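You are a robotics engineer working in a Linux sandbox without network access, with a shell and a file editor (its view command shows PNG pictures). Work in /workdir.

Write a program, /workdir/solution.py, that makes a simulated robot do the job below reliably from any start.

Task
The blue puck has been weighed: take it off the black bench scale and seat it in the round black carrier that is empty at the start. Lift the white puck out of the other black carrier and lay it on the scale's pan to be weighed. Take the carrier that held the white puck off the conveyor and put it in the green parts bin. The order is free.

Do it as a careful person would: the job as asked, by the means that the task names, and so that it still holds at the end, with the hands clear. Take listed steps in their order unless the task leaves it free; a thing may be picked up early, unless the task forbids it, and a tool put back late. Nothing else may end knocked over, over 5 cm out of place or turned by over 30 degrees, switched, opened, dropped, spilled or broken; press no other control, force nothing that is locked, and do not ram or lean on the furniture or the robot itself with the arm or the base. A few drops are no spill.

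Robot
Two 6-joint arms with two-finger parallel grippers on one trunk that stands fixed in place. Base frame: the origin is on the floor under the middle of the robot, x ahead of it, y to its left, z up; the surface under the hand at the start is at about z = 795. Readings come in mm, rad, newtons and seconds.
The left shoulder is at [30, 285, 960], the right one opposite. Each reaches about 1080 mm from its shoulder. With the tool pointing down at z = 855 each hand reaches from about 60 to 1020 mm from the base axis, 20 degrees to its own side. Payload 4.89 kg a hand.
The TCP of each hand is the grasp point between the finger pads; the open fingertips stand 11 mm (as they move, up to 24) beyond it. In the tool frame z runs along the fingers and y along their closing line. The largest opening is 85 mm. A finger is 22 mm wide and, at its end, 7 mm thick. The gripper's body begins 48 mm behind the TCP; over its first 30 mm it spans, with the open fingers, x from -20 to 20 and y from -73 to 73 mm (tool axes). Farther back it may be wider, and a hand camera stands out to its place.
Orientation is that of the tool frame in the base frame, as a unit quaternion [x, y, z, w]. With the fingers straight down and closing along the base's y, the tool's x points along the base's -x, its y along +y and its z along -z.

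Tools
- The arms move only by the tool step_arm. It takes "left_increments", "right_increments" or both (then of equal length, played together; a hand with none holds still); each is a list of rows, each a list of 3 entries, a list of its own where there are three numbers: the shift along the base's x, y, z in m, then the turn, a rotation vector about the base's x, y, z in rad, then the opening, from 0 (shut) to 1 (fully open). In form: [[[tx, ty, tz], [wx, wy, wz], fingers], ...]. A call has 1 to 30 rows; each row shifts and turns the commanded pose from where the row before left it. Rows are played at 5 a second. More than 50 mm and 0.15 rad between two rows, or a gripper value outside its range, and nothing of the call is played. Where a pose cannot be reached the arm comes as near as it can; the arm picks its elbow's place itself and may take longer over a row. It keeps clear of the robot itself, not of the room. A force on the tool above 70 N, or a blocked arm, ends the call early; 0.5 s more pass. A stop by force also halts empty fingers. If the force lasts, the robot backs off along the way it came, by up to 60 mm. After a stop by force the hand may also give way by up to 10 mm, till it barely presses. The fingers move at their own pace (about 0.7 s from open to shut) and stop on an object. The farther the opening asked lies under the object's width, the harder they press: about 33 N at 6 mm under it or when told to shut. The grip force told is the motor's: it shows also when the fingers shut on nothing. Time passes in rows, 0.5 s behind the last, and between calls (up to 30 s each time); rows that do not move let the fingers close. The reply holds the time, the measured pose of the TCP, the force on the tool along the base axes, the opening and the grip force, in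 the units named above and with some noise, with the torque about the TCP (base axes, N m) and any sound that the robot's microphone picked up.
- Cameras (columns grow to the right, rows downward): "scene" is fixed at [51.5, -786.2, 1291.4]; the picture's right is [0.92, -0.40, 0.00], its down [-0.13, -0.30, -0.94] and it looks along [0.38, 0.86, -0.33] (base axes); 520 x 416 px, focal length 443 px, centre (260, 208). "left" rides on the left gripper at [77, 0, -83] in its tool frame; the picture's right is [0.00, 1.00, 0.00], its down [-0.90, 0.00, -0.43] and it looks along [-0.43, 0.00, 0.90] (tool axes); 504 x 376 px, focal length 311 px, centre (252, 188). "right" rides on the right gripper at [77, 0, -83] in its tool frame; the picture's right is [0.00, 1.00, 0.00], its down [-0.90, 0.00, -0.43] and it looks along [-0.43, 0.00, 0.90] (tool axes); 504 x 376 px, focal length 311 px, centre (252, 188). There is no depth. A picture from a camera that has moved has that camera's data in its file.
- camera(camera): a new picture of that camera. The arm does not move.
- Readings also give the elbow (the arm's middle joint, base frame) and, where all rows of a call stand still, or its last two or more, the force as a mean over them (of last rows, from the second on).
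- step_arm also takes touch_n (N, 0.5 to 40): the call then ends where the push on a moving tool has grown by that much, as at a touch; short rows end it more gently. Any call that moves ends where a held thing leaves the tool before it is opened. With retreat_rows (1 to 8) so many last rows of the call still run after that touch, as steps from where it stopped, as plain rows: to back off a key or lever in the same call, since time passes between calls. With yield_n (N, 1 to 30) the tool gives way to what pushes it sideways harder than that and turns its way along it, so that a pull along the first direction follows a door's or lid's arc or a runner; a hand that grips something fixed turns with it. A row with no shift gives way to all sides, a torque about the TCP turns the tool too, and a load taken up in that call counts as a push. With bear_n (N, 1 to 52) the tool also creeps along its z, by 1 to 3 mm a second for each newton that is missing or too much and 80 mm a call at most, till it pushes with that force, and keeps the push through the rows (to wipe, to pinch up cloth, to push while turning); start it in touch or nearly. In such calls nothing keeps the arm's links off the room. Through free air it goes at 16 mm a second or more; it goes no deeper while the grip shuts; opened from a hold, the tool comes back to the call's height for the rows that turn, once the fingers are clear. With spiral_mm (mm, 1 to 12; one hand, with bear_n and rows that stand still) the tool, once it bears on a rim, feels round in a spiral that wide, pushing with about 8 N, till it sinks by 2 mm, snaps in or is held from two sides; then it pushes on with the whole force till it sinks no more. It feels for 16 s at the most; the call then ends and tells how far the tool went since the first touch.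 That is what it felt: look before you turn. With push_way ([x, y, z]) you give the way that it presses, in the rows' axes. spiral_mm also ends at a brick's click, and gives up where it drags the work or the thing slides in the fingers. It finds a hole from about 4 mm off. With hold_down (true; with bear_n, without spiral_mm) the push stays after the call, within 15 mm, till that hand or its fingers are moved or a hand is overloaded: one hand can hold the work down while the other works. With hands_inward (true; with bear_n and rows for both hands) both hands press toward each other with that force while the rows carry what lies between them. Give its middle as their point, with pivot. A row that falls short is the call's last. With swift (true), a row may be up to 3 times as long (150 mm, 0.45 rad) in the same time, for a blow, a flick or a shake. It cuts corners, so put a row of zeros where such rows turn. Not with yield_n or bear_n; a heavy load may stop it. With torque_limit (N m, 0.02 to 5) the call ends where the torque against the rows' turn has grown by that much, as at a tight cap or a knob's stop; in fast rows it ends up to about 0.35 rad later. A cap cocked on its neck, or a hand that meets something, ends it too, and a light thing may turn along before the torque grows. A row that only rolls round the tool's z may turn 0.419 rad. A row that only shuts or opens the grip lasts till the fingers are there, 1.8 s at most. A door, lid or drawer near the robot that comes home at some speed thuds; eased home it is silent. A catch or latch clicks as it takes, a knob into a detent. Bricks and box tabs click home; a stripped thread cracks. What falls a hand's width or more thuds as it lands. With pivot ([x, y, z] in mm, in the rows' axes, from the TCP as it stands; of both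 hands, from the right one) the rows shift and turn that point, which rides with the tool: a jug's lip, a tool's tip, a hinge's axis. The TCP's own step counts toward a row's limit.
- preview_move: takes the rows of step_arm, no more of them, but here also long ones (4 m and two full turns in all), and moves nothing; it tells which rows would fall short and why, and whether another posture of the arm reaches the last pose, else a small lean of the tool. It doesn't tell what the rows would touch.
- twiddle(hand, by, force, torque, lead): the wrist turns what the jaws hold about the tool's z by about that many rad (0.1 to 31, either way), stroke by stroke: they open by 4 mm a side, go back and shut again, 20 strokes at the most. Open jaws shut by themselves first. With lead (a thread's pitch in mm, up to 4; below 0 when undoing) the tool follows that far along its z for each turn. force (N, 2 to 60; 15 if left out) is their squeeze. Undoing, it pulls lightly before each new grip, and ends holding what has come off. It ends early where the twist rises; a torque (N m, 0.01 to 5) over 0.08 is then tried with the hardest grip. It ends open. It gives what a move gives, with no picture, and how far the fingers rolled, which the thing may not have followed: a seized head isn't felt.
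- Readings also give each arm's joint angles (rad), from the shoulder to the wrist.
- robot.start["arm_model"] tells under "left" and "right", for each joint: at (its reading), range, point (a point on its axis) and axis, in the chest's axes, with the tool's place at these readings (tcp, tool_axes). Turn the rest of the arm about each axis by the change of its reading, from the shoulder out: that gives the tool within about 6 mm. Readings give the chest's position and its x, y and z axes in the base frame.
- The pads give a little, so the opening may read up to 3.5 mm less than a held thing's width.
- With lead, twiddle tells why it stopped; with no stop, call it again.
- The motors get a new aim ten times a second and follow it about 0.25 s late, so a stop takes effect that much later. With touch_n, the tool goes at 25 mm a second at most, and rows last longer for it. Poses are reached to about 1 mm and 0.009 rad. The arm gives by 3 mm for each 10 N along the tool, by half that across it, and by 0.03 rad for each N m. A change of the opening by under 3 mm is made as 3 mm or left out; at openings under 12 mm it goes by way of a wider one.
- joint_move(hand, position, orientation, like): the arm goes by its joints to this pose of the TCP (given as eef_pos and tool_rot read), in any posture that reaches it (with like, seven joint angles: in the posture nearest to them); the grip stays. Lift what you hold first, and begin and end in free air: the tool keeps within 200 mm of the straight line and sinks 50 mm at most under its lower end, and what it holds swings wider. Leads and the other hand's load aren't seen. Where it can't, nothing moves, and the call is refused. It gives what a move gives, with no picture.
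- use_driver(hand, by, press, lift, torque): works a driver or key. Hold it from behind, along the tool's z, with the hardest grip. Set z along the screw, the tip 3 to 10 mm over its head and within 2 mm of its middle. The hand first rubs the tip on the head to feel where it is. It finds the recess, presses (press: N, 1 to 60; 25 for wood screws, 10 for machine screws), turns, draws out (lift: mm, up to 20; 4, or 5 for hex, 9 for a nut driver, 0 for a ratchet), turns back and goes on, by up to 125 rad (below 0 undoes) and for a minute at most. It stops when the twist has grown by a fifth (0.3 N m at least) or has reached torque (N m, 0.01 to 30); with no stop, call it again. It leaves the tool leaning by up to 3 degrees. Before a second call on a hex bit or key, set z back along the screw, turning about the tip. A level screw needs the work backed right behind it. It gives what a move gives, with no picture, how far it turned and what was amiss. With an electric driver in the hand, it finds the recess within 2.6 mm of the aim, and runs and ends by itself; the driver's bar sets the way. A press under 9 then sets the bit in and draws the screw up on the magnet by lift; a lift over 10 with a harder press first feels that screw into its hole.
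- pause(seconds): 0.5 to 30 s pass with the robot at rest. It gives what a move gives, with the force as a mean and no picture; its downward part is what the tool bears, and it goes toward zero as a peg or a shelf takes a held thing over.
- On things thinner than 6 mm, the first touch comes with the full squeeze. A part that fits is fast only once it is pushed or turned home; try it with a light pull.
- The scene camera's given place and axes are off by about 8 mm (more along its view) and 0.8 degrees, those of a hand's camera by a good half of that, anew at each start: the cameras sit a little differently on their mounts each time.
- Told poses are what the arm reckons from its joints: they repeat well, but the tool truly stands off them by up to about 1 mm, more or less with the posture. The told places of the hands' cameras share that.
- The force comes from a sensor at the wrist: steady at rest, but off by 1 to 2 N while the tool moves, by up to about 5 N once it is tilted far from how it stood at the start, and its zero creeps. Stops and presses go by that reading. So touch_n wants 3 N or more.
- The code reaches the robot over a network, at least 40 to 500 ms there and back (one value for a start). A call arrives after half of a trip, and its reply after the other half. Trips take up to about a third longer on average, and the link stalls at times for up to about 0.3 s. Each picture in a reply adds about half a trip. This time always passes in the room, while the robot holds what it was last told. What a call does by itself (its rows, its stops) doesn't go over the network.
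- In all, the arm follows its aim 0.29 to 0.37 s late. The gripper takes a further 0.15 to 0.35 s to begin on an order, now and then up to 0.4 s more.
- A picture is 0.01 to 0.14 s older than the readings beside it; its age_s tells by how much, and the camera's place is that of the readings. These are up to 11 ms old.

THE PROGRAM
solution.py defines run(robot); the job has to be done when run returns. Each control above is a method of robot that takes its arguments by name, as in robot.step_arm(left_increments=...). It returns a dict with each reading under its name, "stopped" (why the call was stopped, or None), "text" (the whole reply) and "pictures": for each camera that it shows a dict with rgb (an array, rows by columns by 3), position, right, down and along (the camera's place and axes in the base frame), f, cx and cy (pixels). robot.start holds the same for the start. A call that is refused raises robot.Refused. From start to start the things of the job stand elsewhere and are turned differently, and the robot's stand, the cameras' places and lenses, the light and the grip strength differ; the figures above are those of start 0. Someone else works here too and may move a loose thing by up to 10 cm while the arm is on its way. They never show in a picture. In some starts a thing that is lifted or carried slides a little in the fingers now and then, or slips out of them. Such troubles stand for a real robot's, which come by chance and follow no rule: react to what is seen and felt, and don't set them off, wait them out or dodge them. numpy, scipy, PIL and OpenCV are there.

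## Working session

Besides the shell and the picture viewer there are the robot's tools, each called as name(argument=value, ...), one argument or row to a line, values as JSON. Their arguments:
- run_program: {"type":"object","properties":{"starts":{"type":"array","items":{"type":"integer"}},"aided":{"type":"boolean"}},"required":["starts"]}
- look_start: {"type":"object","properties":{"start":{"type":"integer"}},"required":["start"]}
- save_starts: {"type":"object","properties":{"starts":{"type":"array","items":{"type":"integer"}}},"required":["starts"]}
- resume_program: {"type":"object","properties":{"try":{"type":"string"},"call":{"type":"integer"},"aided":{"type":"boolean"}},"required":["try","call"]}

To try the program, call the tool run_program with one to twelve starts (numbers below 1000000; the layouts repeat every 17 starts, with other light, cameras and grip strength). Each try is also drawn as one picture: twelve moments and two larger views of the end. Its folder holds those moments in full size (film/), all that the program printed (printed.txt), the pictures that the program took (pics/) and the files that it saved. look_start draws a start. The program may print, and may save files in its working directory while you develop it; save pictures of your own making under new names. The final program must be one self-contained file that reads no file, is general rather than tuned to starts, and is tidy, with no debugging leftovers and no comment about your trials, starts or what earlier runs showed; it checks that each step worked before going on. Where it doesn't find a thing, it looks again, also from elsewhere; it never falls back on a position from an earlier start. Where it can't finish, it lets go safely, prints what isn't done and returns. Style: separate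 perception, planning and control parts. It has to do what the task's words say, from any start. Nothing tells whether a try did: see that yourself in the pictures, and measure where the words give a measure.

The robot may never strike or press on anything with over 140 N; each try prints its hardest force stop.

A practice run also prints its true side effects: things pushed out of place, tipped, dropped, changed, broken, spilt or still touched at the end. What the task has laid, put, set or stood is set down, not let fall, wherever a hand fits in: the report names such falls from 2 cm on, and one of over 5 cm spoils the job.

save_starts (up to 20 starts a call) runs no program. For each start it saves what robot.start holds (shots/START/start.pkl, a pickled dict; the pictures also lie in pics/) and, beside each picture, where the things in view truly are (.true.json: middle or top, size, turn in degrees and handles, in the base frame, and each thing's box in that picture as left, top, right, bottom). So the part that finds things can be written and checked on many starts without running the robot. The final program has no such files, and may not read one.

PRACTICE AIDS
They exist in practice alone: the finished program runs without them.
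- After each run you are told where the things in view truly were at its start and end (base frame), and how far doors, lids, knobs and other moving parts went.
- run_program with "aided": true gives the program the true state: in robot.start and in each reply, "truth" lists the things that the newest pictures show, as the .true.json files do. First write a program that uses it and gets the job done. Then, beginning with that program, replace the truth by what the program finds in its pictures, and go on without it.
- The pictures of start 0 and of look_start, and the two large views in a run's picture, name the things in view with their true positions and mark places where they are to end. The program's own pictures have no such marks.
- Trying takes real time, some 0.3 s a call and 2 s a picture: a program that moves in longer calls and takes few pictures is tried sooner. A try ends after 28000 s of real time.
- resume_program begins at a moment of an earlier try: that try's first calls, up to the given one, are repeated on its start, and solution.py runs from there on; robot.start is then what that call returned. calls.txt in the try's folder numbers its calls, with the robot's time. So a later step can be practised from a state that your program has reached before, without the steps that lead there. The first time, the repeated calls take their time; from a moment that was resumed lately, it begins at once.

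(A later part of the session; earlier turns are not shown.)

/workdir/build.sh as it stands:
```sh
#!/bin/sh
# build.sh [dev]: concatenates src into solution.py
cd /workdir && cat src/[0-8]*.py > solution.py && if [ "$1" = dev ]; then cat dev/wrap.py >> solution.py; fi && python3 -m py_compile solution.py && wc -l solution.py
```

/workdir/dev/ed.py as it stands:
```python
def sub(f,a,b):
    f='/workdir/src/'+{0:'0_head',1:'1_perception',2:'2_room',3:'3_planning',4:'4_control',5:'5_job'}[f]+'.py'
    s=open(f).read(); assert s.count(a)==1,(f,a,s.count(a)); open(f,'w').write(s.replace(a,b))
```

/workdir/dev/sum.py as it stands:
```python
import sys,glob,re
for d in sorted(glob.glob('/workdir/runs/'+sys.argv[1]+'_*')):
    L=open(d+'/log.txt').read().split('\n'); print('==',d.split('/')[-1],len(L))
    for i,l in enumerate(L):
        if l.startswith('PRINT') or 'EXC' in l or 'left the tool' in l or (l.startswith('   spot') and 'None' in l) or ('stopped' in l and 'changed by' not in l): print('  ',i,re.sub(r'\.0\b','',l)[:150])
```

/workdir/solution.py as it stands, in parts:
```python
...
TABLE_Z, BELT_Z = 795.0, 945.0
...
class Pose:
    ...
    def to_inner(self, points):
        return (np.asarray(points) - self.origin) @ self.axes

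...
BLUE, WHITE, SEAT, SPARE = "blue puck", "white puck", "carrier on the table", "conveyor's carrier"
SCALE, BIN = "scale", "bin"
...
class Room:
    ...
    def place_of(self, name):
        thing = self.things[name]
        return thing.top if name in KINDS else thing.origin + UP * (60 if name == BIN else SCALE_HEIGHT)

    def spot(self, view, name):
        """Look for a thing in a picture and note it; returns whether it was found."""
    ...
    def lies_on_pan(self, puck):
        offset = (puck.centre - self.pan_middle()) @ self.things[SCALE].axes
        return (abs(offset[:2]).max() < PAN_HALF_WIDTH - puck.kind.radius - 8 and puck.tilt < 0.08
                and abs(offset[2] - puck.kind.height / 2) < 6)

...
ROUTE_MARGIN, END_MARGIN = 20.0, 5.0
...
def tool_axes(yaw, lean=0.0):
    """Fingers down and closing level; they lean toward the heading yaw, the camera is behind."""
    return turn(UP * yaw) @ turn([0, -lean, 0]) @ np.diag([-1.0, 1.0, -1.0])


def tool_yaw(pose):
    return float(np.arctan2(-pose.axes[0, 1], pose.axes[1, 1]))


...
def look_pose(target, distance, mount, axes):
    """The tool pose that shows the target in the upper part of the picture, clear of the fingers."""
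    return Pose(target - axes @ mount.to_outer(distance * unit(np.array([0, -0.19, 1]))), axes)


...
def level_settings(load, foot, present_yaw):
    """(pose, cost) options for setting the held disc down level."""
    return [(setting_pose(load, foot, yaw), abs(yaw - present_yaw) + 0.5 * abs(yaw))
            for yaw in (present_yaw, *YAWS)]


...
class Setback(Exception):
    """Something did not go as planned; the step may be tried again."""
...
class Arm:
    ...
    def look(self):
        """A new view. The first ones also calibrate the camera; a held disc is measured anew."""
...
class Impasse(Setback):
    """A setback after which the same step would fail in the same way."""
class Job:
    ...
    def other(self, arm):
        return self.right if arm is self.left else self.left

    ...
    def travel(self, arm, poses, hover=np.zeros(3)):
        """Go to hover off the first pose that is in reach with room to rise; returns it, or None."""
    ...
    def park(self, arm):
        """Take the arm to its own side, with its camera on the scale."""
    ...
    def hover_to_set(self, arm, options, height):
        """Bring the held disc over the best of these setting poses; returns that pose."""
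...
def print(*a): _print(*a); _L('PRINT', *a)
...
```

```bash
cd /workdir; cat src/5_job.py
```

```text
# ======================================================================================
# The job
# ======================================================================================

ROUNDS, ATTEMPTS, APPROACHES = 3, 8, 5
FAR_LOOK, BELT_LOOK = 480.0, 380.0
CLOSE_LOOK = {BLUE: 250.0, WHITE: 290.0, SEAT: 250.0, SPARE: 290.0, SCALE: 380.0, BIN: 430.0}
BENCH_PLACES = [np.array([x, y, TABLE_Z]) for x, y in
                [(420, -220), (400, 270), (620, 50), (280, -350), (620, -400), (620, 400), (280, 50),
                 (300, 480), (450, -620)]]
BELT_PLACES = [np.array([x, y, BELT_Z]) for x, y in [(830, 160), (830, -120), (830, 420)]]


class Impasse(Setback):
    """A setback after which the same step would fail in the same way."""


class Job:
    def __init__(self, robot):
        self.robot = robot
        self.left, self.right = Arm(robot, "left"), Arm(robot, "right")
        self.room = Room()
        self.parked = set()
        self.fallen = set()
        self.grips = {BLUE: [ACROSS], WHITE: [ACROSS], SPARE: [BY_RIM, BY_FLANKS]}
        self.picks = 0

    # ---- Getting about ----------------------------------------------------------------

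    def other(self, arm):
        return self.right if arm is self.left else self.left

    def arms_for(self, name, place):
        """Both arms, first the one that suits this thing at this place."""
        boundary = 130 if name in (BLUE, SEAT) else -200
        return (self.left, self.right) if place[1] > boundary else (self.right, self.left)

    def travel(self, arm, poses, hover=np.zeros(3)):
        """Go to hover off the first pose that is in reach with room to rise; returns it, or None."""
        without = [] if arm.load is None else [arm.load_name]
        terrain, body = Terrain(self.room.obstacles(without)), arm.body()
        for pose in islice(poses, 16):
            goal = pose.shifted(hover)
            if arm.load is None:
                routes = [plan_route(arm.pose, goal, body, terrain)]
            else:
                routes = plan_carries(arm.pose, goal, body, arm.load, terrain, self.room.loose_things(without))
            for route in routes:
                if arm.reaches([*route, pose, pose.shifted((HOVER + 10) * UP)]):
                    self.parked.discard(arm)
                    arm.move(*route)
                    return pose
        return None

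    def use(self, arm):
        self.park(self.other(arm))
        return arm

    def park(self, arm):
        """Take the arm to its own side, with its camera on the scale."""
        if arm not in self.parked and SCALE in self.room.things:
            poses = [look_pose(self.room.place_of(SCALE), distance, arm.mount, tool_axes(-arm.side * yaw, lean))
                     for distance, yaw, lean in product((600, 520), (1.57, 1.1), (0.5, 0.35))]
            if self.travel(arm, poses) is None:
                raise Impasse(f"the {arm.name} hand cannot make way")
            self.parked.add(arm)

    # ---- Looking ----------------------------------------------------------------------

    def look_at(self, name, target, distance):
        """A view of the place where a thing may be, or None if no hand gets there."""
        for arm in self.arms_for(name, target):
            poses = rank_poses(look_poses(target, distance, arm.mount), body_points(FULL_OPENING),
                               self.room.obstacles())
            if self.travel(self.use(arm), poses) is not None:
                if arm.opening_asked < FULL_OPENING:
                    arm.set_opening(FULL_OPENING)
                return arm.look()
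        return None

    def locate(self, name):
        """Find a thing, first where it is expected; returns a close view of it."""
        room, close = self.room, CLOSE_LOOK[name]
        places = BENCH_PLACES + (BELT_PLACES if name in (WHITE, SPARE) else [])
        looks = []
        if name in room.things:
            expected = room.place_of(name)
            places = sorted(places, key=lambda place: np.linalg.norm(place - expected))
            looks = [(expected, close), (expected, FAR_LOOK)]
        elif name == WHITE:
            places = BELT_PLACES
        looks += [(place, FAR_LOOK if place[2] < BELT_Z else BELT_LOOK) for place in places]
        for target, distance in looks:
            for _ in range(3):
                view = self.look_at(name, target, distance)
                if view is None or not room.spot(view, name):
                    break
                if distance == close and flat_distance(room.place_of(name), target) < 45:
                    return view
                target, distance = room.place_of(name), close
        raise Impasse(f"the {name} is nowhere to be seen")

    def survey(self):
        """Get to know where everything stands, from afar where that is enough."""
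        for place, names in zip(BENCH_PLACES, [(BLUE, SEAT, SCALE), (BIN,)]):
            view = self.look_at(names[0], place, FAR_LOOK)
            for name in names if view else ():
                self.room.spot(view, name)
        for name in (SCALE, BIN, WHITE, SEAT):
            if name == BIN or name not in self.room.things:
                self.locate(name)

    # ---- Picking up and setting down --------------------------------------------------

    def hover_to_pick(self, name):
        """Bring a hand over the disc; returns the arm, its grip and its grasp."""
        disc = self.room.things[name]
        for grip, arm in product(self.grips[name], self.arms_for(name, disc.centre)):
            grasps = rank_poses(grip.grasps(disc), body_points(grip.opening), self.room.obstacles(without=[name]))
            if arm.opening_asked != grip.opening:
                arm.set_opening(grip.opening)
            grasp = self.travel(self.use(arm), grasps, HOVER * disc.normal)
            if grasp is not None:
                return arm, grip, grasp
        raise Impasse(f"no hand can get at the {name}")

    def approach(self, name):
        """Hover over a disc, as hover_to_pick does, until two looks agree on its place."""
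        confirmed = False
        for _ in range(APPROACHES):
            expected = self.room.things[name]
            arm, grip, grasp = self.hover_to_pick(name)
            if self.room.spot(arm.look(), name) or confirmed:
                if self.room.things[name].is_near(expected):
                    return arm, grip, grasp.shifted(self.room.things[name].centre - expected.centre)
            else:
                self.locate(name)
                confirmed = self.room.things[name].is_near(expected)
        raise Setback(f"the {name} does not stay where it was seen")

    def pick(self, name):
        """Take a disc up; returns the arm that holds it. A grip that misses goes last next time."""
        arm, grip, grasp = self.approach(name)
        self.picks += 1
        try:
            arm.take(name, self.room.things[name], grip, grasp)
        except Missed:
            self.grips[name].sort(key=lambda other: other is grip)
            raise
        arm.move(arm.pose.shifted(ROUTE_MARGIN * UP), step=10)
        return arm

    def hover_to_set(self, arm, options, height):
        """Bring the held disc over the best of these setting poses; returns that pose."""
        obstacles = self.room.obstacles(without=[arm.load_name] + [SEAT] * (arm.load_name == BLUE))
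        body = np.vstack([arm.body(), body_points(arm.grip.opening)])
        ranked = rank_poses([(pose.shifted(2 * UP), cost) for pose, cost in options], body, obstacles)
        pose = self.travel(arm, [pose.shifted(-2 * UP) for pose in ranked], height * UP)
        if pose is None:
            raise Setback(f"there is no room to set the {arm.load_name} down")
        return pose

    def set_down(self, arm, pose):
        """Lower the held disc until it rests at about this pose, and let go.

        A carrier, held off its middle, may turn in the fingers before it pushes back.
        """
        yields = arm.load.kind is CARRIER
        touched = arm.feel(pose.shifted((-4 if yields else -9) * UP), step=5)
        if not (touched or yields) or arm.pose.origin[2] > pose.origin[2] + 15:
            raise Setback(f"the {arm.load_name} did not come to rest where it should")
        self.release(arm)

    def release(self, arm):
        name = arm.load_name
        self.room.things[name] = arm.let_go(arm.grip.opening)
        self.fallen.discard(name)
        free = arm.pose.shifted(arm.grip.advance / 2 * arm.pose.axes[:, 0])
        arm.move(free, free.shifted(HOVER * UP), step=15)

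    def put_aside(self, arm):
        """Set the held disc down on a free part of the table, or else on what is under it."""
        try:
            options = table_settings(arm.load, arm.pose, self.room.obstacles(without=[arm.load_name]))
            self.set_down(arm, self.hover_to_set(arm, options, ROUTE_MARGIN))
        except Slipped:
            raise
        except Setback:
            arm.feel(arm.pose.shifted((TABLE_Z - 9 - arm.load.carried_by(arm.pose).lowest) * UP), step=5)
            self.release(arm)

    def recover(self, setback):
        """After a setback, leave both hands empty."""
        print(f"Setback: {setback}.")
        for arm in (self.left, self.right):
            try:
                if arm.load is not None and not isinstance(setback, Slipped):
                    self.put_aside(arm)
                elif arm.load is not None:
                    self.fallen.add(arm.load_name)
                    self.room.note_fall(arm.load_name, arm.let_go(arm.load_width + 9))
                    self.robot.pause(seconds=1.0)
                elif arm not in self.parked:
                    if arm.opening_asked == 0:
                        arm.set_opening(arm.opening + 14)
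                    arm.move(arm.pose.shifted(ROUTE_MARGIN * UP))
            except Slipped as slip:
                self.recover(slip)
            except Setback as trouble:
                print(f"Setback: {trouble}.")

    # ---- The three steps, each with its check -----------------------------------------

    def blue_is_seated(self):
        self.locate(SEAT)
        view = self.locate(BLUE)
        puck, seat = self.room.things[BLUE], self.room.things[SEAT]
        return (flat_distance(puck.centre, seat.centre) < 20 and is_seated(view, puck, seat)
                and BLUE not in self.fallen)

    def seat_blue(self):
        room = self.room
        arm = self.pick(BLUE)
        for _ in range(APPROACHES):
            expected = room.things[SEAT]
            options = level_settings(arm.load, expected.top - RECESS_DEPTH * UP, tool_yaw(arm.pose))
            self.hover_to_set(arm, options, HOVER)
            if not room.spot(arm.look(), SEAT):
                raise Setback(f"the {SEAT} is not where it was")
            if room.things[SEAT].is_near(expected) and self.lower_into_seat(arm):
                return self.release(arm)
        raise Setback(f"the {BLUE} does not go into the carrier")

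    def lower_into_seat(self, arm):
        floor = np.array([*self.room.things[SEAT].centre[:2], TABLE_Z + CARRIER.height - RECESS_DEPTH])
        seated = setting_pose(arm.load, floor, tool_yaw(arm.pose))
        over_rim = seated.shifted((RECESS_DEPTH + 4) * UP)
        if not arm.feel(over_rim, step=5) and flat_distance(arm.pose.origin, over_rim.origin) > 0.3:
            arm.move(over_rim)
        return arm.feel(seated.shifted(-5 * UP)) and arm.pose.origin[2] < seated.origin[2] + 2.2

    def white_is_on_pan(self):
        self.locate(WHITE)
        if WHITE in self.fallen or not self.room.lies_on_pan(self.room.things[WHITE]):
            return False
        self.locate(SCALE)
        return self.room.lies_on_pan(self.room.things[WHITE])

    def lay_white(self):
        room = self.room
        if BLUE in room.things and flat_distance(room.things[BLUE].centre, room.pan_middle()) < 100:
            raise Impasse("the pan is not free")
        arm = self.pick(WHITE)
        for _ in range(APPROACHES):
            expected = room.pan_middle()
            pose = self.hover_to_set(arm, level_settings(arm.load, expected, tool_yaw(arm.pose)), ROUTE_MARGIN)
            room.spot(self.other(arm).look(), SCALE)
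            if flat_distance(room.pan_middle(), expected) < 14:
                arm.look()
                return self.set_down(arm, setting_pose(arm.load, expected, tool_yaw(pose)))
        raise Setback(f"the {SCALE} does not stay where it was seen")

    def spare_is_in_bin(self):
        try:
            self.locate(SPARE)
        except Impasse:
            if shows_black_in_bin(self.locate(BIN), self.room.things[BIN]):
                return True
            raise
        if self.room.things[SPARE].lowest > BELT_Z - 30:
            return False
        self.locate(BIN)
        return self.room.lies_in_bin(self.room.things[SPARE])

    def bin_spare(self):
        room = self.room
        arm = self.pick(SPARE)
        for _ in range(APPROACHES):
            expected, load = room.things[BIN], arm.load
            pose = self.hover_to_set(arm, bin_settings(load, expected, tool_yaw(arm.pose)), BIN_HEIGHT + ROUTE_MARGIN)
            if not room.spot(arm.look(), BIN):
                raise Setback(f"the {BIN} is not where it was")
            ends = [[BIN_LENGTH / 2, 0, 0], [-BIN_LENGTH / 2, 0, 0]]
            if abs(room.things[BIN].to_outer(ends) - expected.to_outer(ends)).max() < 6 and arm.load.is_near(load):
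                return self.set_down(arm, pose)
        raise Setback(f"the {BIN} does not stay where it was seen")

    # ---- The whole --------------------------------------------------------------------

    def see_through(self, check, act):
        """Act until the check holds; returns whether it does."""
        for attempt in range(ATTEMPTS + 1):
            try:
                if check():
                    return True
                if attempt < ATTEMPTS:
                    act()
            except Setback as setback:
                self.recover(setback)
                if isinstance(setback, Impasse):
                    break
        return False

    def work(self):
        """Do the steps, then go over them again until a round needs no work. Returns what is undone."""
        steps = {"seating the blue puck in the carrier": (self.blue_is_seated, self.seat_blue),
                 "laying the white puck on the scale's pan": (self.white_is_on_pan, self.lay_white),
                 "putting the conveyor's carrier in the bin": (self.spare_is_in_bin, self.bin_spare)}
        undone = list(steps)
        try:
            self.survey()
            for _ in range(ROUNDS):
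                picks = self.picks
                undone = [title for title, step in steps.items() if not self.see_through(*step)]
                if self.picks == picks:
                    break
            for arm in (self.left, self.right):
                self.park(arm)
        except Setback as setback:
            self.recover(setback)
        return undone


def run(robot):
    undone = Job(robot).work()
    print("Not done: " + "; ".join(undone) + "." if undone else "All three steps are done.")
```

```bash
cd /workdir; sed -n 72,130p src/1_perception.py; cat dev/wrap.py; python3 -m pyflakes solution.py 2>&1 | head; awk '{ if (length($0) > 110) print FILENAME": "FNR": "length($0) }' src/*.py | wc -l; awk '{ if (length($0) > 120) print FILENAME": "FNR": "length($0) }' src/*.py
```

```text
    def hide_disc(self, disc, margin=1.5):
        radius, half = disc.kind.radius + margin, disc.kind.height / 2
        self.hide(np.vstack([disc.circle(radius, half), disc.circle(radius, -half)]))

    def frames(self, pixels):
        rows, columns = self.hidden.shape
        return np.all((pixels >= 2) & (pixels <= [columns - 3, rows - 3]), axis=-1)

    def shows(self, pixels):
        return self.frames(pixels) & (sample(self.hidden, pixels) == 0)

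    def level_at(self, channel, points):
        """The median of a channel over those of the points that are in view, or NaN."""
        pixels = self.project(points)
        values = sample(getattr(self, channel), pixels)[self.shows(pixels)]
        return float(np.median(values)) if len(values) else np.nan

    def from_above(self, channel, z, cell):
        """The channel's slopes redrawn on the level plane at z, and each cell's place."""
        rows, columns = self.hidden.shape
        corners = self.onto_level([[0, 0], [columns, 0], [0, rows], [columns, rows]], z)
        low, high = corners.min(axis=0), corners.max(axis=0)
        xs, ys = np.meshgrid(np.arange(low[0], high[0], cell), np.arange(low[1], high[1], cell))
        places = np.stack([xs, ys, np.full_like(xs, z)], axis=-1)
        pixels = self.project(places)
        blur = 0.4 * cell * self.focal / (self.camera.origin[2] - z)
        image = sample(cv2.GaussianBlur(getattr(self, channel), (0, 0), blur), pixels)
        shown = cv2.erode(self.shows(pixels).astype(np.uint8), np.ones((3, 3), np.uint8))
        return soft_slopes(image, blur=0.8) * shown[..., None], places


def sample(image, pixels):
    grid = np.asarray(pixels, np.float32).reshape(len(pixels), -1, 2)
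    values = cv2.remap(image, grid, None, cv2.INTER_LINEAR, borderMode=cv2.BORDER_REPLICATE)
    return values.reshape(np.shape(pixels)[:-1])


def soft_slopes(image, blur):
    """The image's gradient, with all clear edges brought to about the same strength."""
    image = cv2.GaussianBlur(image, (0, 0), blur)
    slopes = np.stack([cv2.Sobel(image, -1, 1, 0), cv2.Sobel(image, -1, 0, 1)], axis=-1) / 8
    return slopes / (np.linalg.norm(slopes, axis=-1, keepdims=True) + 2.0)


def edge_slopes(image, pixels, normals, reach):
    """How steeply the image falls along each normal, at half-pixel offsets within reach."""
    offsets = np.arange(-reach - 1, reach + 1.01, 0.5)
    lines = pixels[:, None] + offsets[:, None] * normals[:, None]
    sideways = normals[:, None, ::-1] * [1.5, -1.5]
    profile = sum(sample(image, lines + k * sideways) for k in (-1, 0, 1)) / 3
    return offsets[1:-1], profile[:, :-2] - profile[:, 2:]


def steepest(offsets, slopes):
    """The offset and steepness of each line's best edge; nearer edges are preferred."""
    nearness = 1 - 0.4 * (offsets / offsets[-1]) ** 2
    peaks = (slopes[:, 1:-1] >= slopes[:, :-2]) & (slopes[:, 1:-1] >= slopes[:, 2:])
    best = np.argmax(np.where(peaks, (slopes * nearness)[:, 1:-1], 0), axis=1) + 1
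    rows = np.arange(len(slopes))


# ---- development wrapper ----
import pickle as _pk, time as _tm, traceback as _tb, sys as _sys
_log = open('log.txt', 'w')
def _L(*a): _log.write(' '.join(str(x) for x in a) + '\n'); _log.flush()
_print = print
def print(*a): _print(*a); _L('PRINT', *a)
def _r(x, n=0): return np.round(x, n).tolist() if n else np.round(x).astype(int).tolist()
def _d(t):
    if t is None: return None
    if isinstance(t, Disc): return f'{_r(t.centre,1)} tilt {np.degrees(t.tilt):.0f} sup {t.support:.2f}'
    return f'{_r(t.origin,1)} yaw {np.degrees(t.yaw):.1f}'
class _Proxy:
    def __init__(s, r): s._r = r; s.start = r.start; s.Refused = r.Refused; s.n = 0; s.calls = 0; s.truth = []; s.t = 0
    def resumed(s):
        s.start = dict(s._r.pause(seconds=0.5)); s.start['pictures'] = {h: s._r.camera(camera=h)['pictures'][h] for h in ('left', 'right')}; return s
    def __getattr__(s, name):
        f = getattr(s._r, name)
        def g(**k):
            s.calls += 1
            try: rep = f(**k)
            except Exception as e: _L(s.calls, name, 'EXC', e); raise
            s.t = rep.get('time', s.t)
            h = 'left' if 'left_increments' in k else 'right'
            if name == 'camera':
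                s.truth = rep.get('truth', [])
            elif name == 'preview_move':
                if 'every row is in reach' not in rep['text']: _L(s.calls, 'preview', h, rep['text'][:150].replace('\n', ' '))
            elif name == 'step_arm':
                for h in ('left', 'right'):
                    if h + '_increments' not in k: continue
                    R = Rotation.from_quat(rep[h + '_tool_rot']).as_matrix()
                    _L(s.calls, f't{s.t}', h, len(k[h + '_increments']), {a: b for a, b in k.items() if 'incr' not in a} or '', rep[h + '_eef_pos'], 'yaw', _r(np.degrees(tool_yaw(Pose(0, R)))), 'tip', _r(np.degrees(np.arccos(min(1, -R[2, 2])))), 'F', rep[h + '_wrist_force'], 'o', rep[h + '_opening'], (rep['stopped'] or '')[:80])
            else: _L(s.calls, name, k, (rep.get('stopped') or '')[:80])
            return rep
        return g
_look = Arm.look
def _look2(s):
    v = _look(s); P = s.robot
    _pk.dump(dict(picture=v.picture, tool=(v.tool.origin, v.tool.axes), mount=(s.mount.origin, s.mount.axes), opening=v.opening, truth=P.truth, hand=s.name, hidden=np.packbits(v.hidden)), open(f'v{P.n:03d}.pkl', 'wb'))
    _L(P.calls, 'PIC', P.n, s.name, _r(s.pose.origin, 1), ('held ' + _d(s.load)) if s.load is not None else '', '|', ' '.join(f"{t['name'].replace('puck carrier','K').replace('parts bin','bin').replace('bench scale','S')}{_r(t.get('centre', t.get('top')))}{t.get('tilt') or ''}" for t in P.truth if t['name'] in ('puck', 'puck carrier', 'carrier', 'parts bin', 'bench scale')))
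    P.n += 1
    return v
Arm.look = _look2
_spot = Room.spot
def _spot2(s, v, name):
    t = _tm.process_time(); ok = _spot(s, v, name); _L('   spot', name, _d(s.things[name]) if ok else None, f'{_tm.process_time()-t:.1f}s'); return ok
Room.spot = _spot2
_run = run
def run(robot):
    try: _run(_Proxy(robot))
    except Exception: print(_tb.format_exc()[-900:])
python3.13: No module named pyflakes
12
```

```bash
cd /workdir; ls; ls dev; ls runs 2>/dev/null | tail -30; python3 dev/sum.py 024
```

```text
__pycache__
build.sh
dev
pics
runs
shots
solution.py
src
start0
aided1.py
base.py
brief.py
bs.py
c.py
cal.py
calmounts.pkl
collect.py
det.py
ed.py
f.py
fing.py
fing2.py
geom.py
held.py
ims.pkl
ims.py
lg.py
lib.py
m_a1.png
m_a2.png
m_b1.png
m_b2.png
m_c1.png
m_c2.png
mont.py
mounts.pkl
moves.py
mp.py
ov.py
overview.py
reg.py
res.sh
sc.py
sc2.py
show.py
slips.py
sol_keep.py
src_v1
src_v2
sum.py
t1.py
t2.py
t3.py
t4.py
t5.py
t6.py
t7.py
top.py
tri.py
truemount.py
vp.py
wrap.py
z.png
z.py
018_start4
018_start7
019_start11
019_start12
019_start13
019_start14
019_start16
019_start17
019_start18
019_start19
019_start20
019_start21
019_start22
019_start23
020_start4
021_start4
022_start4
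023_start4
024_start24
024_start25
024_start26
024_start27
024_start28
024_start29
024_start30
024_start31
024_start32
024_start33
024_start34
024_start35
== 024_start24 122
   120 PRINT All three steps are done.
== 024_start25 121
   119 PRINT All three steps are done.
== 024_start26 122
   120 PRINT All three steps are done.
== 024_start27 122
   120 PRINT All three steps are done.
== 024_start28 139
   33 34 t42.4 right 2  [487.6, -134.5, 853.3] yaw 0 tip 0 F [0.7, -0.1, -0.4] o 65.1 stopped in row 2 (right hand): the held thing left the tool; the comma
   34 PRINT Setback: the blue puck slipped out of the fingers.
   137 PRINT All three steps are done.
== 024_start29 128
   126 PRINT All three steps are done.
== 024_start30 145
   85 88 t107.8 left 19  [804.6, 241.5, 1002.8] yaw 64 tip 1 F [0.2, 0.1, -0.7] o 0 stopped in row 4 (left hand): the held thing left the tool; the commande
   86 PRINT Setback: the conveyor's carrier slipped out of the fingers.
   143 PRINT All three steps are done.
== 024_start31 127
   125 PRINT All three steps are done.
== 024_start32 128
   126 PRINT All three steps are done.
== 024_start33 128
   126 PRINT All three steps are done.
== 024_start34 125
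   123 PRINT All three steps are done.
== 024_start35 122
   120 PRINT All three steps are done.
```

```bash
cd /workdir; grep -c "spot scale" runs/019_*/log.txt runs/024_*/log.txt | tr '\n' ' '; echo; grep -B1 "spot scale None" runs/019_*/log.txt runs/024_*/log.txt | cut -c1-220; echo; grep -h "spot.*None" runs/019_*/log.txt runs/024_*/log.txt | awk '{$NF=""; print}' | sort | uniq -c; cat runs/024_start33/log.txt | cut -c1-200
```

```text
runs/019_start11/log.txt:4 runs/019_start12/log.txt:4 runs/019_start13/log.txt:4 runs/019_start14/log.txt:4 runs/019_start16/log.txt:4 runs/019_start17/log.txt:4 runs/019_start18/log.txt:4 runs/019_start19/log.txt:4 runs/019_start20/log.txt:4 runs/019_start21/log.txt:4 runs/019_start22/log.txt:5 runs/019_start23/log.txt:4 runs/024_start24/log.txt:4 runs/024_start25/log.txt:4 runs/024_start26/log.txt:4 runs/024_start27/log.txt:4 runs/024_start28/log.txt:4 runs/024_start29/log.txt:4 runs/024_start30/log.txt:4 runs/024_start31/log.txt:4 runs/024_start32/log.txt:4 runs/024_start33/log.txt:4 runs/024_start34/log.txt:4 runs/024_start35/log.txt:4 

      4 spot carrier on the table None 
2 t1.5 right 3  [375.2, -219.9, 1175.3] yaw 0 tip 0 F [0.6, 0.7, -0.5] o 85.1 
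3 PIC 0 right [375.0, -220.1, 1175.5]  | puck[488, -135, 822] carrier[423, -389, 803] puck[796, 114, 963] K[796, 114, 952] bin[304, 110, 857] S[470, -135, 804] K[423, -389, 801]
   spot blue puck [493.2, -132.1, 820.3] tilt 0 sup 1.00 0.1s
   spot carrier on the table [428.9, -387.5, 801.5] tilt 0 sup 0.96 0.6s
   spot scale [473.9, -132.7, 795.0] yaw 0.5 0.5s
5 t6.9 right 14  [466.8, -430.9, 1210.5] yaw 90 tip 29 F [-0.7, -0.5, 0.2] o 85.1 
7 t8.7 left 4  [354.1, 271.0, 1175.1] yaw 0 tip 0 F [0.1, -0.1, 0.1] o 85.1 
8 PIC 1 left [354.6, 271.1, 1175.3]  | puck[488, -135, 822] carrier[423, -389, 803] puck[796, 114, 963] K[796, 114, 952] bin[304, 110, 857] K[423, -389, 801]
   spot bin [304.0, 109.5, 795.0] yaw 127.1 0.2s
10 t11.1 left 4  [276.0, 109.4, 1181.9] yaw 0 tip 0 F [0.3, 0.6, 0.1] o 85.1 
11 PIC 2 left [275.9, 109.2, 1182.1]  | puck[488, -135, 822] carrier[423, -389, 803] puck[796, 114, 963] K[796, 114, 952] bin[304, 110, 857] K[423, -389, 801]
   spot bin [304.0, 109.5, 795.0] yaw 127.1 0.0s
12 preview left left hand would fall short: row 4, 5, 6 (row 4: joint 3 at its end (1 is at the shoulder); short by 46.0 mm and 0.0 rad; no clear posture reaches the 
14 t14.9 left 11  [757.8, 159.8, 1214.5] yaw 0 tip 12 F [-0.3, 0.4, 0.2] o 85.1 
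15 PIC 3 left [758.2, 159.9, 1213.3]  | puck[488, -135, 822] carrier[423, -389, 803] puck[796, 114, 963] K[796, 114, 952] K[423, -389, 801]
   spot white puck [794.1, 114.3, 963.3] tilt 0 sup 1.00 1.5s
16 preview left left hand would fall short: row 1, 2, 3 (row 1: joint 3 at its end (1 is at the shoulder); short by 5.0 mm and 0.017 rad; no clear posture reaches the
18 t18.1 left 2  [762.5, 113.6, 1161.7] yaw 0 tip 12 F [0.0, 0.0, 0.2] o 85.1 
19 PIC 4 left [762.8, 114.0, 1161.8]  | puck[488, -135, 822] carrier[423, -389, 803] puck[796, 114, 963] K[796, 114, 952] K[423, -389, 801]
   spot white puck [794.9, 114.5, 963.0] tilt 0 sup 1.00 0.0s
21 t22.1 left 14  [474.4, 164.1, 1209.8] yaw -89 tip 29 F [0.1, -1.0, -1.7] o 85.1 
23 t25.9 right 14  [446.7, -379.1, 961.5] yaw 0 tip 0 F [-0.1, -0.1, 0.8] o 85.1 
24 PIC 5 right [446.6, -379.0, 961.1]  | puck[488, -135, 822] carrier[423, -389, 803] puck[796, 114, 963] K[796, 114, 952] K[423, -389, 801] S[470, -135, 804] bin[304, 110, 857]
   spot carrier on the table [424.9, -388.7, 801.5] tilt 0 sup 1.00 0.0s
26 t28.6 right 6  [511.8, -124.2, 983.6] yaw 0 tip 0 F [-0.4, 0.0, -0.5] o 85.1 
27 PIC 6 right [511.4, -124.3, 983.7]  | puck[488, -135, 822] carrier[423, -389, 803] puck[796, 114, 963] K[796, 114, 952] S[470, -135, 804] K[423, -389, 801] bin[304, 110, 857]
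   spot blue puck [490.2, -135.0, 820.3] tilt 0 sup 1.00 0.0s
29 t30.7 right 3  [490.7, -135.1, 866.4] yaw 0 tip 0 F [-0.2, 0.0, 0.7] o 85.1 
30 PIC 7 right [490.6, -135.4, 866.3]  | puck[414, -118, 822] carrier[423, -389, 803] puck[796, 114, 963] K[796, 114, 952] S[470, -135, 804] K[423, -389, 801] bin[304, 110, 857]
   spot blue puck [421.0, -120.5, 820.8] tilt 0 sup 1.00 0.2s
32 t32.7 right 2  [421.2, -120.1, 865.4] yaw 0 tip 0 F [0.3, -0.3, -0.5] o 85.1 
33 PIC 8 right [420.5, -120.5, 865.8]  | puck[411, -117, 822] carrier[423, -389, 803] puck[796, 114, 963] K[796, 114, 952] S[470, -135, 804] bin[304, 110, 857] K[423, -389, 801]
   spot blue puck [411.5, -117.7, 821.4] tilt 0 sup 1.00 0.0s
35 t34.4 right 1  [411.4, -118.3, 866.7] yaw 0 tip 0 F [-0.1, 0.0, 0.0] o 85.1 
36 PIC 9 right [411.1, -118.2, 866.8]  | puck[411, -117, 822] carrier[423, -389, 803] puck[796, 114, 963] K[796, 114, 952] S[470, -135, 804] bin[304, 110, 857] K[423, -389, 801]
   spot blue puck [411.5, -117.5, 821.4] tilt 0 sup 1.00 0.0s
37 t35.6 right 1  [412.0, -117.5, 866.6] yaw 0 tip 0 F [0.3, -0.1, -0.6] o 85.1 
38 t38.7 right 12 {'touch_n': 4.0} [411.9, -117.4, 832.8] yaw 0 tip 0 F [0.2, 0.3, 0.5] o 85.1 
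39 t40.7 right 1  [412.0, -117.4, 833.0] yaw 0 tip 0 F [0.1, 0.2, 0.8] o 76.0 
40 t41.9 right 2  [412.2, -117.1, 853.5] yaw 0 tip 0 F [-0.2, 0.2, -1.4] o 76.0 
42 t46.9 right 12  [424.7, -388.8, 858.2] yaw 0 tip 0 F [0.1, 0.4, -1.4] o 76.0 
43 PIC 10 right [424.5, -388.8, 858.0] held [0.7, 0.0, 11.1] tilt 0 sup 0.98 | puck[423, -389, 848] carrier[423, -389, 803] puck[796, 114, 963] K[796, 114, 952] K[423, -389, 801] S[470, -135, 804]
   spot carrier on the table [423.3, -389.1, 801.5] tilt 0 sup 1.00 0.0s
44 t49.1 right 6 {'touch_n': 4.0} [424.5, -389.6, 832.7] yaw 0 tip 0 F [-0.3, 0.3, -0.6] o 76.0 
45 t50.1 right 1  [423.7, -389.0, 832.4] yaw 0 tip 0 F [-0.1, 0.1, -0.8] o 76.0 
46 t51.8 right 5 {'touch_n': 4.0} [424.8, -388.9, 823.0] yaw 0 tip 0 F [0.1, 0.4, 0.2] o 76.0 stopped in row 5 (right hand): the force on the tool changed by as much as was a
47 t53.5 right 1  [424.8, -388.9, 823.0] yaw 0 tip 0 F [0.0, 0.0, -0.1] o 85.1 
48 t55.1 right 4  [424.3, -388.7, 857.0] yaw 0 tip 0 F [0.5, 0.4, -0.3] o 85.1 
50 t56.7 right 3  [440.8, -380.2, 961.3] yaw 0 tip 0 F [-0.8, 0.2, -0.3] o 85.1 
51 PIC 11 right [441.5, -381.1, 961.5]  | puck[423, -389, 812] carrier[423, -389, 803] puck[796, 114, 963] K[796, 114, 952] K[423, -389, 801] S[470, -135, 804] bin[304, 110, 857]
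   spot carrier on the table [425.0, -388.7, 801.5] tilt 0 sup 1.00 0.0s
53 t58.1 right 1  [441.8, -380.4, 974.1] yaw 0 tip 0 F [0.0, 0.3, -0.1] o 85.1 
54 PIC 12 right [441.7, -380.3, 974.2]  | puck[423, -389, 812] carrier[423, -389, 803] puck[796, 114, 963] K[796, 114, 952] K[423, -389, 801] S[470, -135, 804]
   spot blue puck [425.9, -388.4, 809.9] tilt 0 sup 0.99 0.0s
56 t62.2 right 14  [465.8, -430.4, 1210.6] yaw 90 tip 29 F [-0.7, -1.5, -0.1] o 85.1 
57 preview left left hand would fall short: row 3, 4, 5 (row 3: joint 3 at its end (1 is at the shoulder); short by 5.0 mm and 0.017 rad; no clear posture reaches the
59 t66.1 left 14  [762.4, 113.8, 1160.5] yaw 0 tip 12 F [0.2, -0.1, -0.3] o 85.1 
60 PIC 13 left [762.6, 113.6, 1160.5]  | puck[423, -389, 812] carrier[423, -389, 803] puck[796, 114, 963] K[796, 114, 952] K[423, -389, 801]
   spot white puck [794.9, 114.0, 963.3] tilt 0 sup 1.00 0.0s
62 t68.4 left 4  [794.9, 113.6, 1009.4] yaw 0 tip 0 F [0.1, 0.1, 0.3] o 85.1 
63 PIC 14 left [795.0, 113.9, 1009.0]  | puck[423, -389, 812] carrier[423, -389, 803] puck[796, 114, 963] K[796, 114, 952] K[423, -389, 801]
   spot white puck [795.8, 114.3, 962.4] tilt 0 sup 0.96 0.0s
64 t69.6 left 1  [795.6, 114.5, 1008.1] yaw 0 tip 0 F [-0.3, 0.6, 0.2] o 85.1 
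65 t72.8 left 12 {'touch_n': 4.0} [795.6, 114.4, 973.2] yaw 0 tip 0 F [-0.2, -0.1, 0.4] o 85.1 
66 t74.9 left 1  [795.6, 114.4, 973.6] yaw 0 tip 0 F [0.2, 0.2, 0.3] o 76.0 
67 t76.1 left 2  [796.1, 114.3, 993.0] yaw 0 tip 0 F [-0.1, 0.4, -1.7] o 76.0 
69 t83.4 left 25  [491.8, -133.0, 853.6] yaw 0 tip 0 F [-0.1, 0.4, -2.2] o 76.0 
70 PIC 15 right [464.6, -430.0, 1210.7]  | puck[423, -389, 812] carrier[423, -389, 803] puck[492, -133, 844] K[796, 114, 952] S[470, -135, 804] K[423, -389, 801] bin[304, 110, 857]
   spot scale [465.3, -123.5, 795.0] yaw 0.6 0.7s
71 PIC 16 left [491.4, -132.6, 854.3] held [-0.7, -0.0, 11.4] tilt 0 sup 0.98 | puck[423, -389, 812] carrier[423, -389, 803] puck[492, -133, 843] K[796, 114, 952] S[470, -135, 804] K[423, -389, 801] b
72 t86.5 left 6 {'touch_n': 4.0} [491.4, -132.7, 833.0] yaw 0 tip 0 F [0.2, 0.7, 1.1] o 76.0 stopped in row 6 (left hand): the force on the tool changed by as much as was as
73 t87.8 left 1  [491.4, -132.7, 833.0] yaw 0 tip 0 F [0.4, 0.6, 0.1] o 85.1 
74 t89.3 left 4  [491.6, -132.8, 866.8] yaw 0 tip 0 F [0.4, 0.7, -0.3] o 85.1 
76 t91.1 left 4  [500.4, -132.4, 1023.2] yaw 0 tip 0 F [-0.4, 0.3, -0.6] o 85.1 
77 PIC 17 left [500.3, -132.4, 1023.2]  | puck[423, -389, 812] carrier[423, -389, 803] puck[492, -133, 822] K[796, 114, 952] S[470, -135, 804] K[423, -389, 801] bin[304, 110, 857]
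   spot white puck [490.0, -132.8, 823.4] tilt 0 sup 1.00 0.0s
79 t92.7 left 2  [450.7, -123.9, 1090.4] yaw 0 tip 0 F [0.2, 0.0, -0.1] o 85.1 
80 PIC 18 left [450.8, -123.8, 1091.0]  | puck[423, -389, 812] carrier[423, -389, 803] puck[492, -133, 822] K[796, 114, 952] S[470, -135, 804] bin[304, 110, 857] K[423, -389, 801]
   spot scale [468.6, -135.2, 795.0] yaw -0.1 0.4s
81 preview left left hand would fall short: row 5 (row 5: joint 3 at its end (1 is at the shoulder); short by 38.0 mm and 0.0 rad; no clear posture reaches the last p
83 t96.5 left 9  [761.9, 114.4, 1146.1] yaw 0 tip 12 F [-0.4, -0.1, -0.4] o 85.1 
84 PIC 19 left [761.9, 114.3, 1146.4]  | puck[423, -389, 812] carrier[423, -389, 803] puck[492, -133, 822] K[796, 114, 952] K[423, -389, 801]
   spot conveyor's carrier [795.9, 114.0, 950.7] tilt 0 sup 0.94 0.0s
85 t99.4 left 1  [761.7, 114.2, 1146.2] yaw 0 tip 12 F [0.1, 0.1, -0.2] o 24.3 
87 t102.1 left 9  [758.4, 135.5, 1010.5] yaw 60 tip 0 F [0.2, 0.4, 0.4] o 24.3 
88 PIC 20 left [758.3, 135.5, 1010.6]  | puck[423, -389, 812] carrier[423, -389, 803] puck[492, -133, 822] K[796, 114, 952] K[423, -389, 801] S[470, -135, 804]
   spot conveyor's carrier [795.9, 113.9, 951.9] tilt 0 sup 0.95 0.0s
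89 t103.4 left 1  [757.6, 136.0, 1011.3] yaw 60 tip 0 F [0.2, 0.3, -0.3] o 24.3 
90 t106.8 left 13 {'touch_n': 4.0} [758.1, 135.9, 977.4] yaw 60 tip 0 F [-0.2, 0.6, 0.8] o 24.3 stopped in row 13 (left hand): the force on the tool changed by as much as was a
91 t107.8 left 1  [758.0, 135.9, 977.4] yaw 60 tip 0 F [-0.1, 0.5, 0.4] o 24.3 
92 t109.2 left 1  [758.0, 135.9, 977.9] yaw 60 tip 0 F [-0.4, 1.2, 0.9] o 11.0 
93 t110.3 left 2  [758.0, 136.1, 997.9] yaw 60 tip 0 F [0.0, 0.0, -1.2] o 11.0 
95 t117.6 left 18  [304.7, 115.1, 1002.0] yaw 37 tip 17 F [0.8, 1.4, -0.3] o 11.0 
96 PIC 21 left [304.4, 115.5, 1002.3] held [-1.4, -44.3, 26.3] tilt 0 sup 0.93 | puck[423, -389, 812] carrier[423, -389, 803] puck[492, -133, 822] K[327, 88, 965]17 bin[304, 110, 857] S[470, -135, 804
   spot bin [304.1, 111.5, 795.0] yaw 127.5 0.2s
97 t124.8 left 30 {'touch_n': 4.0} [305.3, 115.8, 853.6] yaw 37 tip 16 F [0.1, 1.3, 3.2] o 11.0 
98 t126.0 left 1  [305.1, 115.5, 852.5] yaw 37 tip 17 F [0.0, 0.4, 1.1] o 24.7 
99 t127.6 left 4  [305.0, 115.9, 886.4] yaw 37 tip 17 F [0.8, 0.8, -0.1] o 24.7 
101 t130.0 left 7  [337.4, 86.7, 1013.1] yaw 0 tip 0 F [-0.2, 0.5, -0.5] o 24.7 
102 t131.7 left 1  [337.1, 86.4, 1013.3] yaw 0 tip 0 F [0.1, 0.2, -0.3] o 85.1 
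103 PIC 22 left [337.1, 86.7, 1013.5]  | puck[423, -389, 812] carrier[423, -389, 803] puck[492, -133, 822] K[326, 90, 805] bin[304, 110, 857] S[470, -135, 804] K[423, -389, 801]
   spot conveyor's carrier [325.2, 89.7, 806.4] tilt 0 sup 0.99 0.0s
105 t134.0 left 5  [276.9, 111.8, 1180.9] yaw 0 tip 0 F [-0.2, -0.1, -0.7] o 84.7 
106 PIC 23 left [276.8, 112.3, 1181.7]  | puck[423, -389, 812] carrier[423, -389, 803] puck[492, -133, 822] K[326, 90, 805] bin[304, 110, 857] K[423, -389, 801]
   spot bin [303.2, 110.7, 795.0] yaw 127.1 0.2s
108 t138.5 left 14  [469.2, 162.3, 1209.2] yaw -90 tip 29 F [-0.7, -0.6, -2.4] o 84.7 
110 t142.2 right 14  [444.7, -382.1, 961.3] yaw 0 tip 0 F [-0.5, 0.1, 0.8] o 85.1 
111 PIC 24 right [444.5, -382.2, 961.4]  | puck[423, -389, 812] carrier[423, -389, 803] puck[492, -133, 822] K[326, 90, 805] K[423, -389, 801] S[470, -135, 804]
   spot carrier on the table [424.9, -388.7, 801.5] tilt 0 sup 1.00 0.0s
113 t143.6 right 1  [443.5, -379.7, 972.3] yaw 0 tip 0 F [-0.1, 0.7, -0.5] o 85.1 
114 PIC 25 right [442.9, -379.8, 972.8]  | puck[423, -389, 812] carrier[423, -389, 803] puck[492, -133, 822] K[326, 90, 805] K[423, -389, 801] S[470, -135, 804]
   spot blue puck [425.4, -388.4, 810.0] tilt 0 sup 0.99 0.0s
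116 t147.7 right 14  [462.2, -432.5, 1210.3] yaw 90 tip 29 F [-0.4, -0.9, -0.3] o 85.1 
118 t151.4 left 14  [498.2, -133.6, 1023.5] yaw 0 tip 0 F [-0.1, 0.3, 0.3] o 84.7 
119 PIC 26 left [498.5, -132.9, 1023.9]  | puck[423, -389, 812] carrier[423, -389, 803] puck[492, -133, 822] K[326, 90, 805] S[470, -135, 804] K[423, -389, 801] bin[304, 110, 857]
   spot white puck [490.3, -132.5, 823.3] tilt 0 sup 1.00 0.0s
121 t153.1 left 2  [454.0, -135.5, 1091.0] yaw 0 tip 0 F [0.4, 0.0, -0.8] o 84.7 
122 PIC 27 left [453.8, -135.4, 1091.6]  | puck[423, -389, 812] carrier[423, -389, 803] puck[492, -133, 822] K[326, 90, 805] S[470, -135, 804] bin[304, 110, 857] K[423, -389, 801]
   spot scale [468.5, -135.0, 795.0] yaw -0.1 0.3s
124 t156.6 left 6  [334.2, 88.7, 1004.5] yaw 0 tip 0 F [0.1, 0.5, 0.1] o 85.1 
125 PIC 28 left [334.4, 88.8, 1004.8]  | puck[423, -389, 812] carrier[423, -389, 803] puck[492, -133, 822] K[326, 90, 805] bin[304, 110, 857] S[470, -135, 804] K[423, -389, 801]
   spot conveyor's carrier [325.4, 89.6, 806.2] tilt 0 sup 0.99 0.0s
127 t158.9 left 5  [276.4, 111.1, 1180.6] yaw 0 tip 0 F [0.3, 0.4, -0.1] o 84.7 
128 PIC 29 left [276.3, 111.2, 1181.0]  | puck[423, -389, 812] carrier[423, -389, 803] puck[492, -133, 822] K[326, 90, 805] bin[304, 110, 857] K[423, -389, 801]
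   spot bin [303.2, 110.7, 795.0] yaw 127.1 0.0s
130 t163.7 left 14  [467.1, 162.1, 1210.0] yaw -90 tip 29 F [-0.6, -0.7, -3.0] o 85.1 
PRINT All three steps are done.
```

```bash
cd /workdir; cp -r src dev/src_v3; cat dev/ed.py; cd dev; cat > z.py <<'EOF'
from ed import sub
sub(5, '''    def park(self, arm):
        """Take the arm to its own side, with its camera on the scale."""
        if arm not in self.parked and SCALE in self.room.things:
            poses = [look_pose(self.room.place_of(SCALE), distance, arm.mount, tool_axes(-arm.side * yaw, lean))
                     for distance, yaw, lean in product((600, 520), (1.57, 1.1), (0.5, 0.35))]
            if self.travel(arm, poses) is None:
                raise Impasse(f"the {arm.name} hand cannot make way")
            self.parked.add(arm)
''', '''    def park(self, arm):
        """Take the arm to its own side, with its camera on the scale."""
        if arm not in self.parked and SCALE in self.room.things:
            if self.travel(arm, side_poses(self.room.place_of(SCALE), arm.side, arm.mount)) is None:
                raise Impasse(f"the {arm.name} hand cannot make way")
            self.parked.add(arm)
''')
sub(5, '''    def survey(self):
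''', '''    def watch_scale(self, arm):
        """Let a parked arm find the scale, from elsewhere if need be; returns whether it did."""
        others = iter(side_poses(self.room.place_of(SCALE), arm.side, arm.mount)[1:])
        while not self.room.spot(arm.look(), SCALE):
            if self.travel(arm, others) is None:
                return False
        return True

    def survey(self):
''')
sub(3, '''def puck_grasps(puck):
''', '''def side_poses(target, side, mount):
    """Poses that show the target from the left (side 1) or the right (-1), out of the other arm's way."""
    return [look_pose(target, distance, mount, tool_axes(-side * yaw, lean))
            for distance, yaw, lean in product((600, 520), (1.57, 1.1), (0.5, 0.35))]


def puck_grasps(puck):
''')
sub(5, '''        if WHITE in self.fallen or not self.room.lies_on_pan(self.room.things[WHITE]):
            return False
''', '''        if WHITE in self.fallen or is_on_conveyor(self.room.things[WHITE]):
            return False
''')
sub(5, '''            pose = self.hover_to_set(arm, level_settings(arm.load, expected, tool_yaw(arm.pose)), ROUTE_MARGIN)
            room.spot(self.other(arm).look(), SCALE)
''', '''            options = level_settings(arm.load, expected, tool_yaw(arm.pose))
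            pose = self.hover_to_set(arm, options, ROUTE_MARGIN)
            if not self.watch_scale(self.other(arm)):
                raise Setback(f"the {SCALE} is not where it was")
''')
sub(5, '''        if self.room.things[SPARE].lowest > BELT_Z - 30:
''', '''        if is_on_conveyor(self.room.things[SPARE]):
''')
sub(2, '''            return name != WHITE or disc.lowest > BELT_Z - 30
        depth = self.conveyor.to_inner(disc.centre)[0]
        return depth < -40 if disc.lowest < BELT_Z - 60 else depth > -140
''', '''            return name != WHITE or is_on_conveyor(disc)
        depth = self.conveyor.to_inner(disc.centre)[0]
        return depth > -140 if is_on_conveyor(disc) else depth < -40
''')
sub(2, '''def is_seated(view, puck, carrier):
''', '''def is_on_conveyor(disc):
    return disc.lowest > BELT_Z - 45


def is_seated(view, puck, carrier):
''')
EOF
python3 z.py; cd ..; ./build.sh; awk '{ if (length($0) > 110) print FILENAME": "FNR": "$0 }' src/*.py
cat > dev/unused.py <<'EOF'
import ast,re,sys
s=open('/workdir/solution.py').read(); t=ast.parse(s)
names=set()
for n in ast.walk(t):
    if isinstance(n,(ast.FunctionDef,ast.ClassDef)): names.add(n.name)
    elif isinstance(n,ast.Name) and isinstance(n.ctx,ast.Store): names.add(n.id)
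    elif isinstance(n,ast.Attribute) and isinstance(n.ctx,ast.Store): names.add(n.attr)
    elif isinstance(n,ast.alias): names.add(n.asname or n.name)
    elif isinstance(n,ast.arg): names.add(n.arg)
for n in sorted(names):
    if len(re.findall(r'\b'+n+r'\b',s))<2: print('unused',n)
for f in ast.walk(t):
    if isinstance(f,ast.FunctionDef):
        st={n.id for n in ast.walk(f) if isinstance(n,ast.Name) and isinstance(n.ctx,ast.Store)}|{a.arg for a in f.args.args}
        ld={n.id for n in ast.walk(f) if isinstance(n,ast.Name) and isinstance(n.ctx,ast.Load)}
        u=st-ld-{'_','self'}
        if u: print(f.name,u)
EOF
python3 dev/unused.py
```

```text
def sub(f,a,b):
    f='/workdir/src/'+{0:'0_head',1:'1_perception',2:'2_room',3:'3_planning',4:'4_control',5:'5_job'}[f]+'.py'
    s=open(f).read(); assert s.count(a)==1,(f,a,s.count(a)); open(f,'w').write(s.replace(a,b))
1422 solution.py
src/0_head.py: 119:         return np.linalg.norm(self.centre - other.centre) < 8 and np.linalg.norm(self.normal - other.normal) < 0.1
src/3_planning.py: 47:         boxes += [((-PAD_HALF_WIDTH, PAD_HALF_WIDTH), side * np.array([half, half + PAD_THICKNESS]), (tip - 15, tip)),
src/3_planning.py: 98:         from_ends = np.minimum(*(np.linalg.norm((places - poses[i].origin)[..., :2], axis=-1) for i in (0, -1)))
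src/3_planning.py: 150:     return [(look_pose(target, distance, mount, tool_axes(*angles)), order) for order, angles in enumerate(turns)]
src/3_planning.py: 177:         tip = side * PINCH_RADIUS * axes[:, 1] + (UP * 9 - heading(yaw) * 9 * np.sign(lean)) * abs(np.sin(lean))
src/3_planning.py: 190:     return [(frame @ Pose(UP * (fingertip_reach(FULL_OPENING) + 1.5) - short * heading(yaw), tool_axes(yaw)), abs(yaw))
src/5_job.py: 48:                 routes = plan_carries(arm.pose, goal, body, arm.load, terrain, self.room.loose_things(without))
src/5_job.py: 126:             grasps = rank_poses(grip.grasps(disc), body_points(grip.opening), self.room.obstacles(without=[name]))
src/5_job.py: 289:             pose = self.hover_to_set(arm, bin_settings(load, expected, tool_yaw(arm.pose)), BIN_HEIGHT + ROUTE_MARGIN)
src/5_job.py: 293:             if abs(room.things[BIN].to_outer(ends) - expected.to_outer(ends)).max() < 6 and arm.load.is_near(load):
unused RECESS_RADIUS
unused __matmul__
unused run
```

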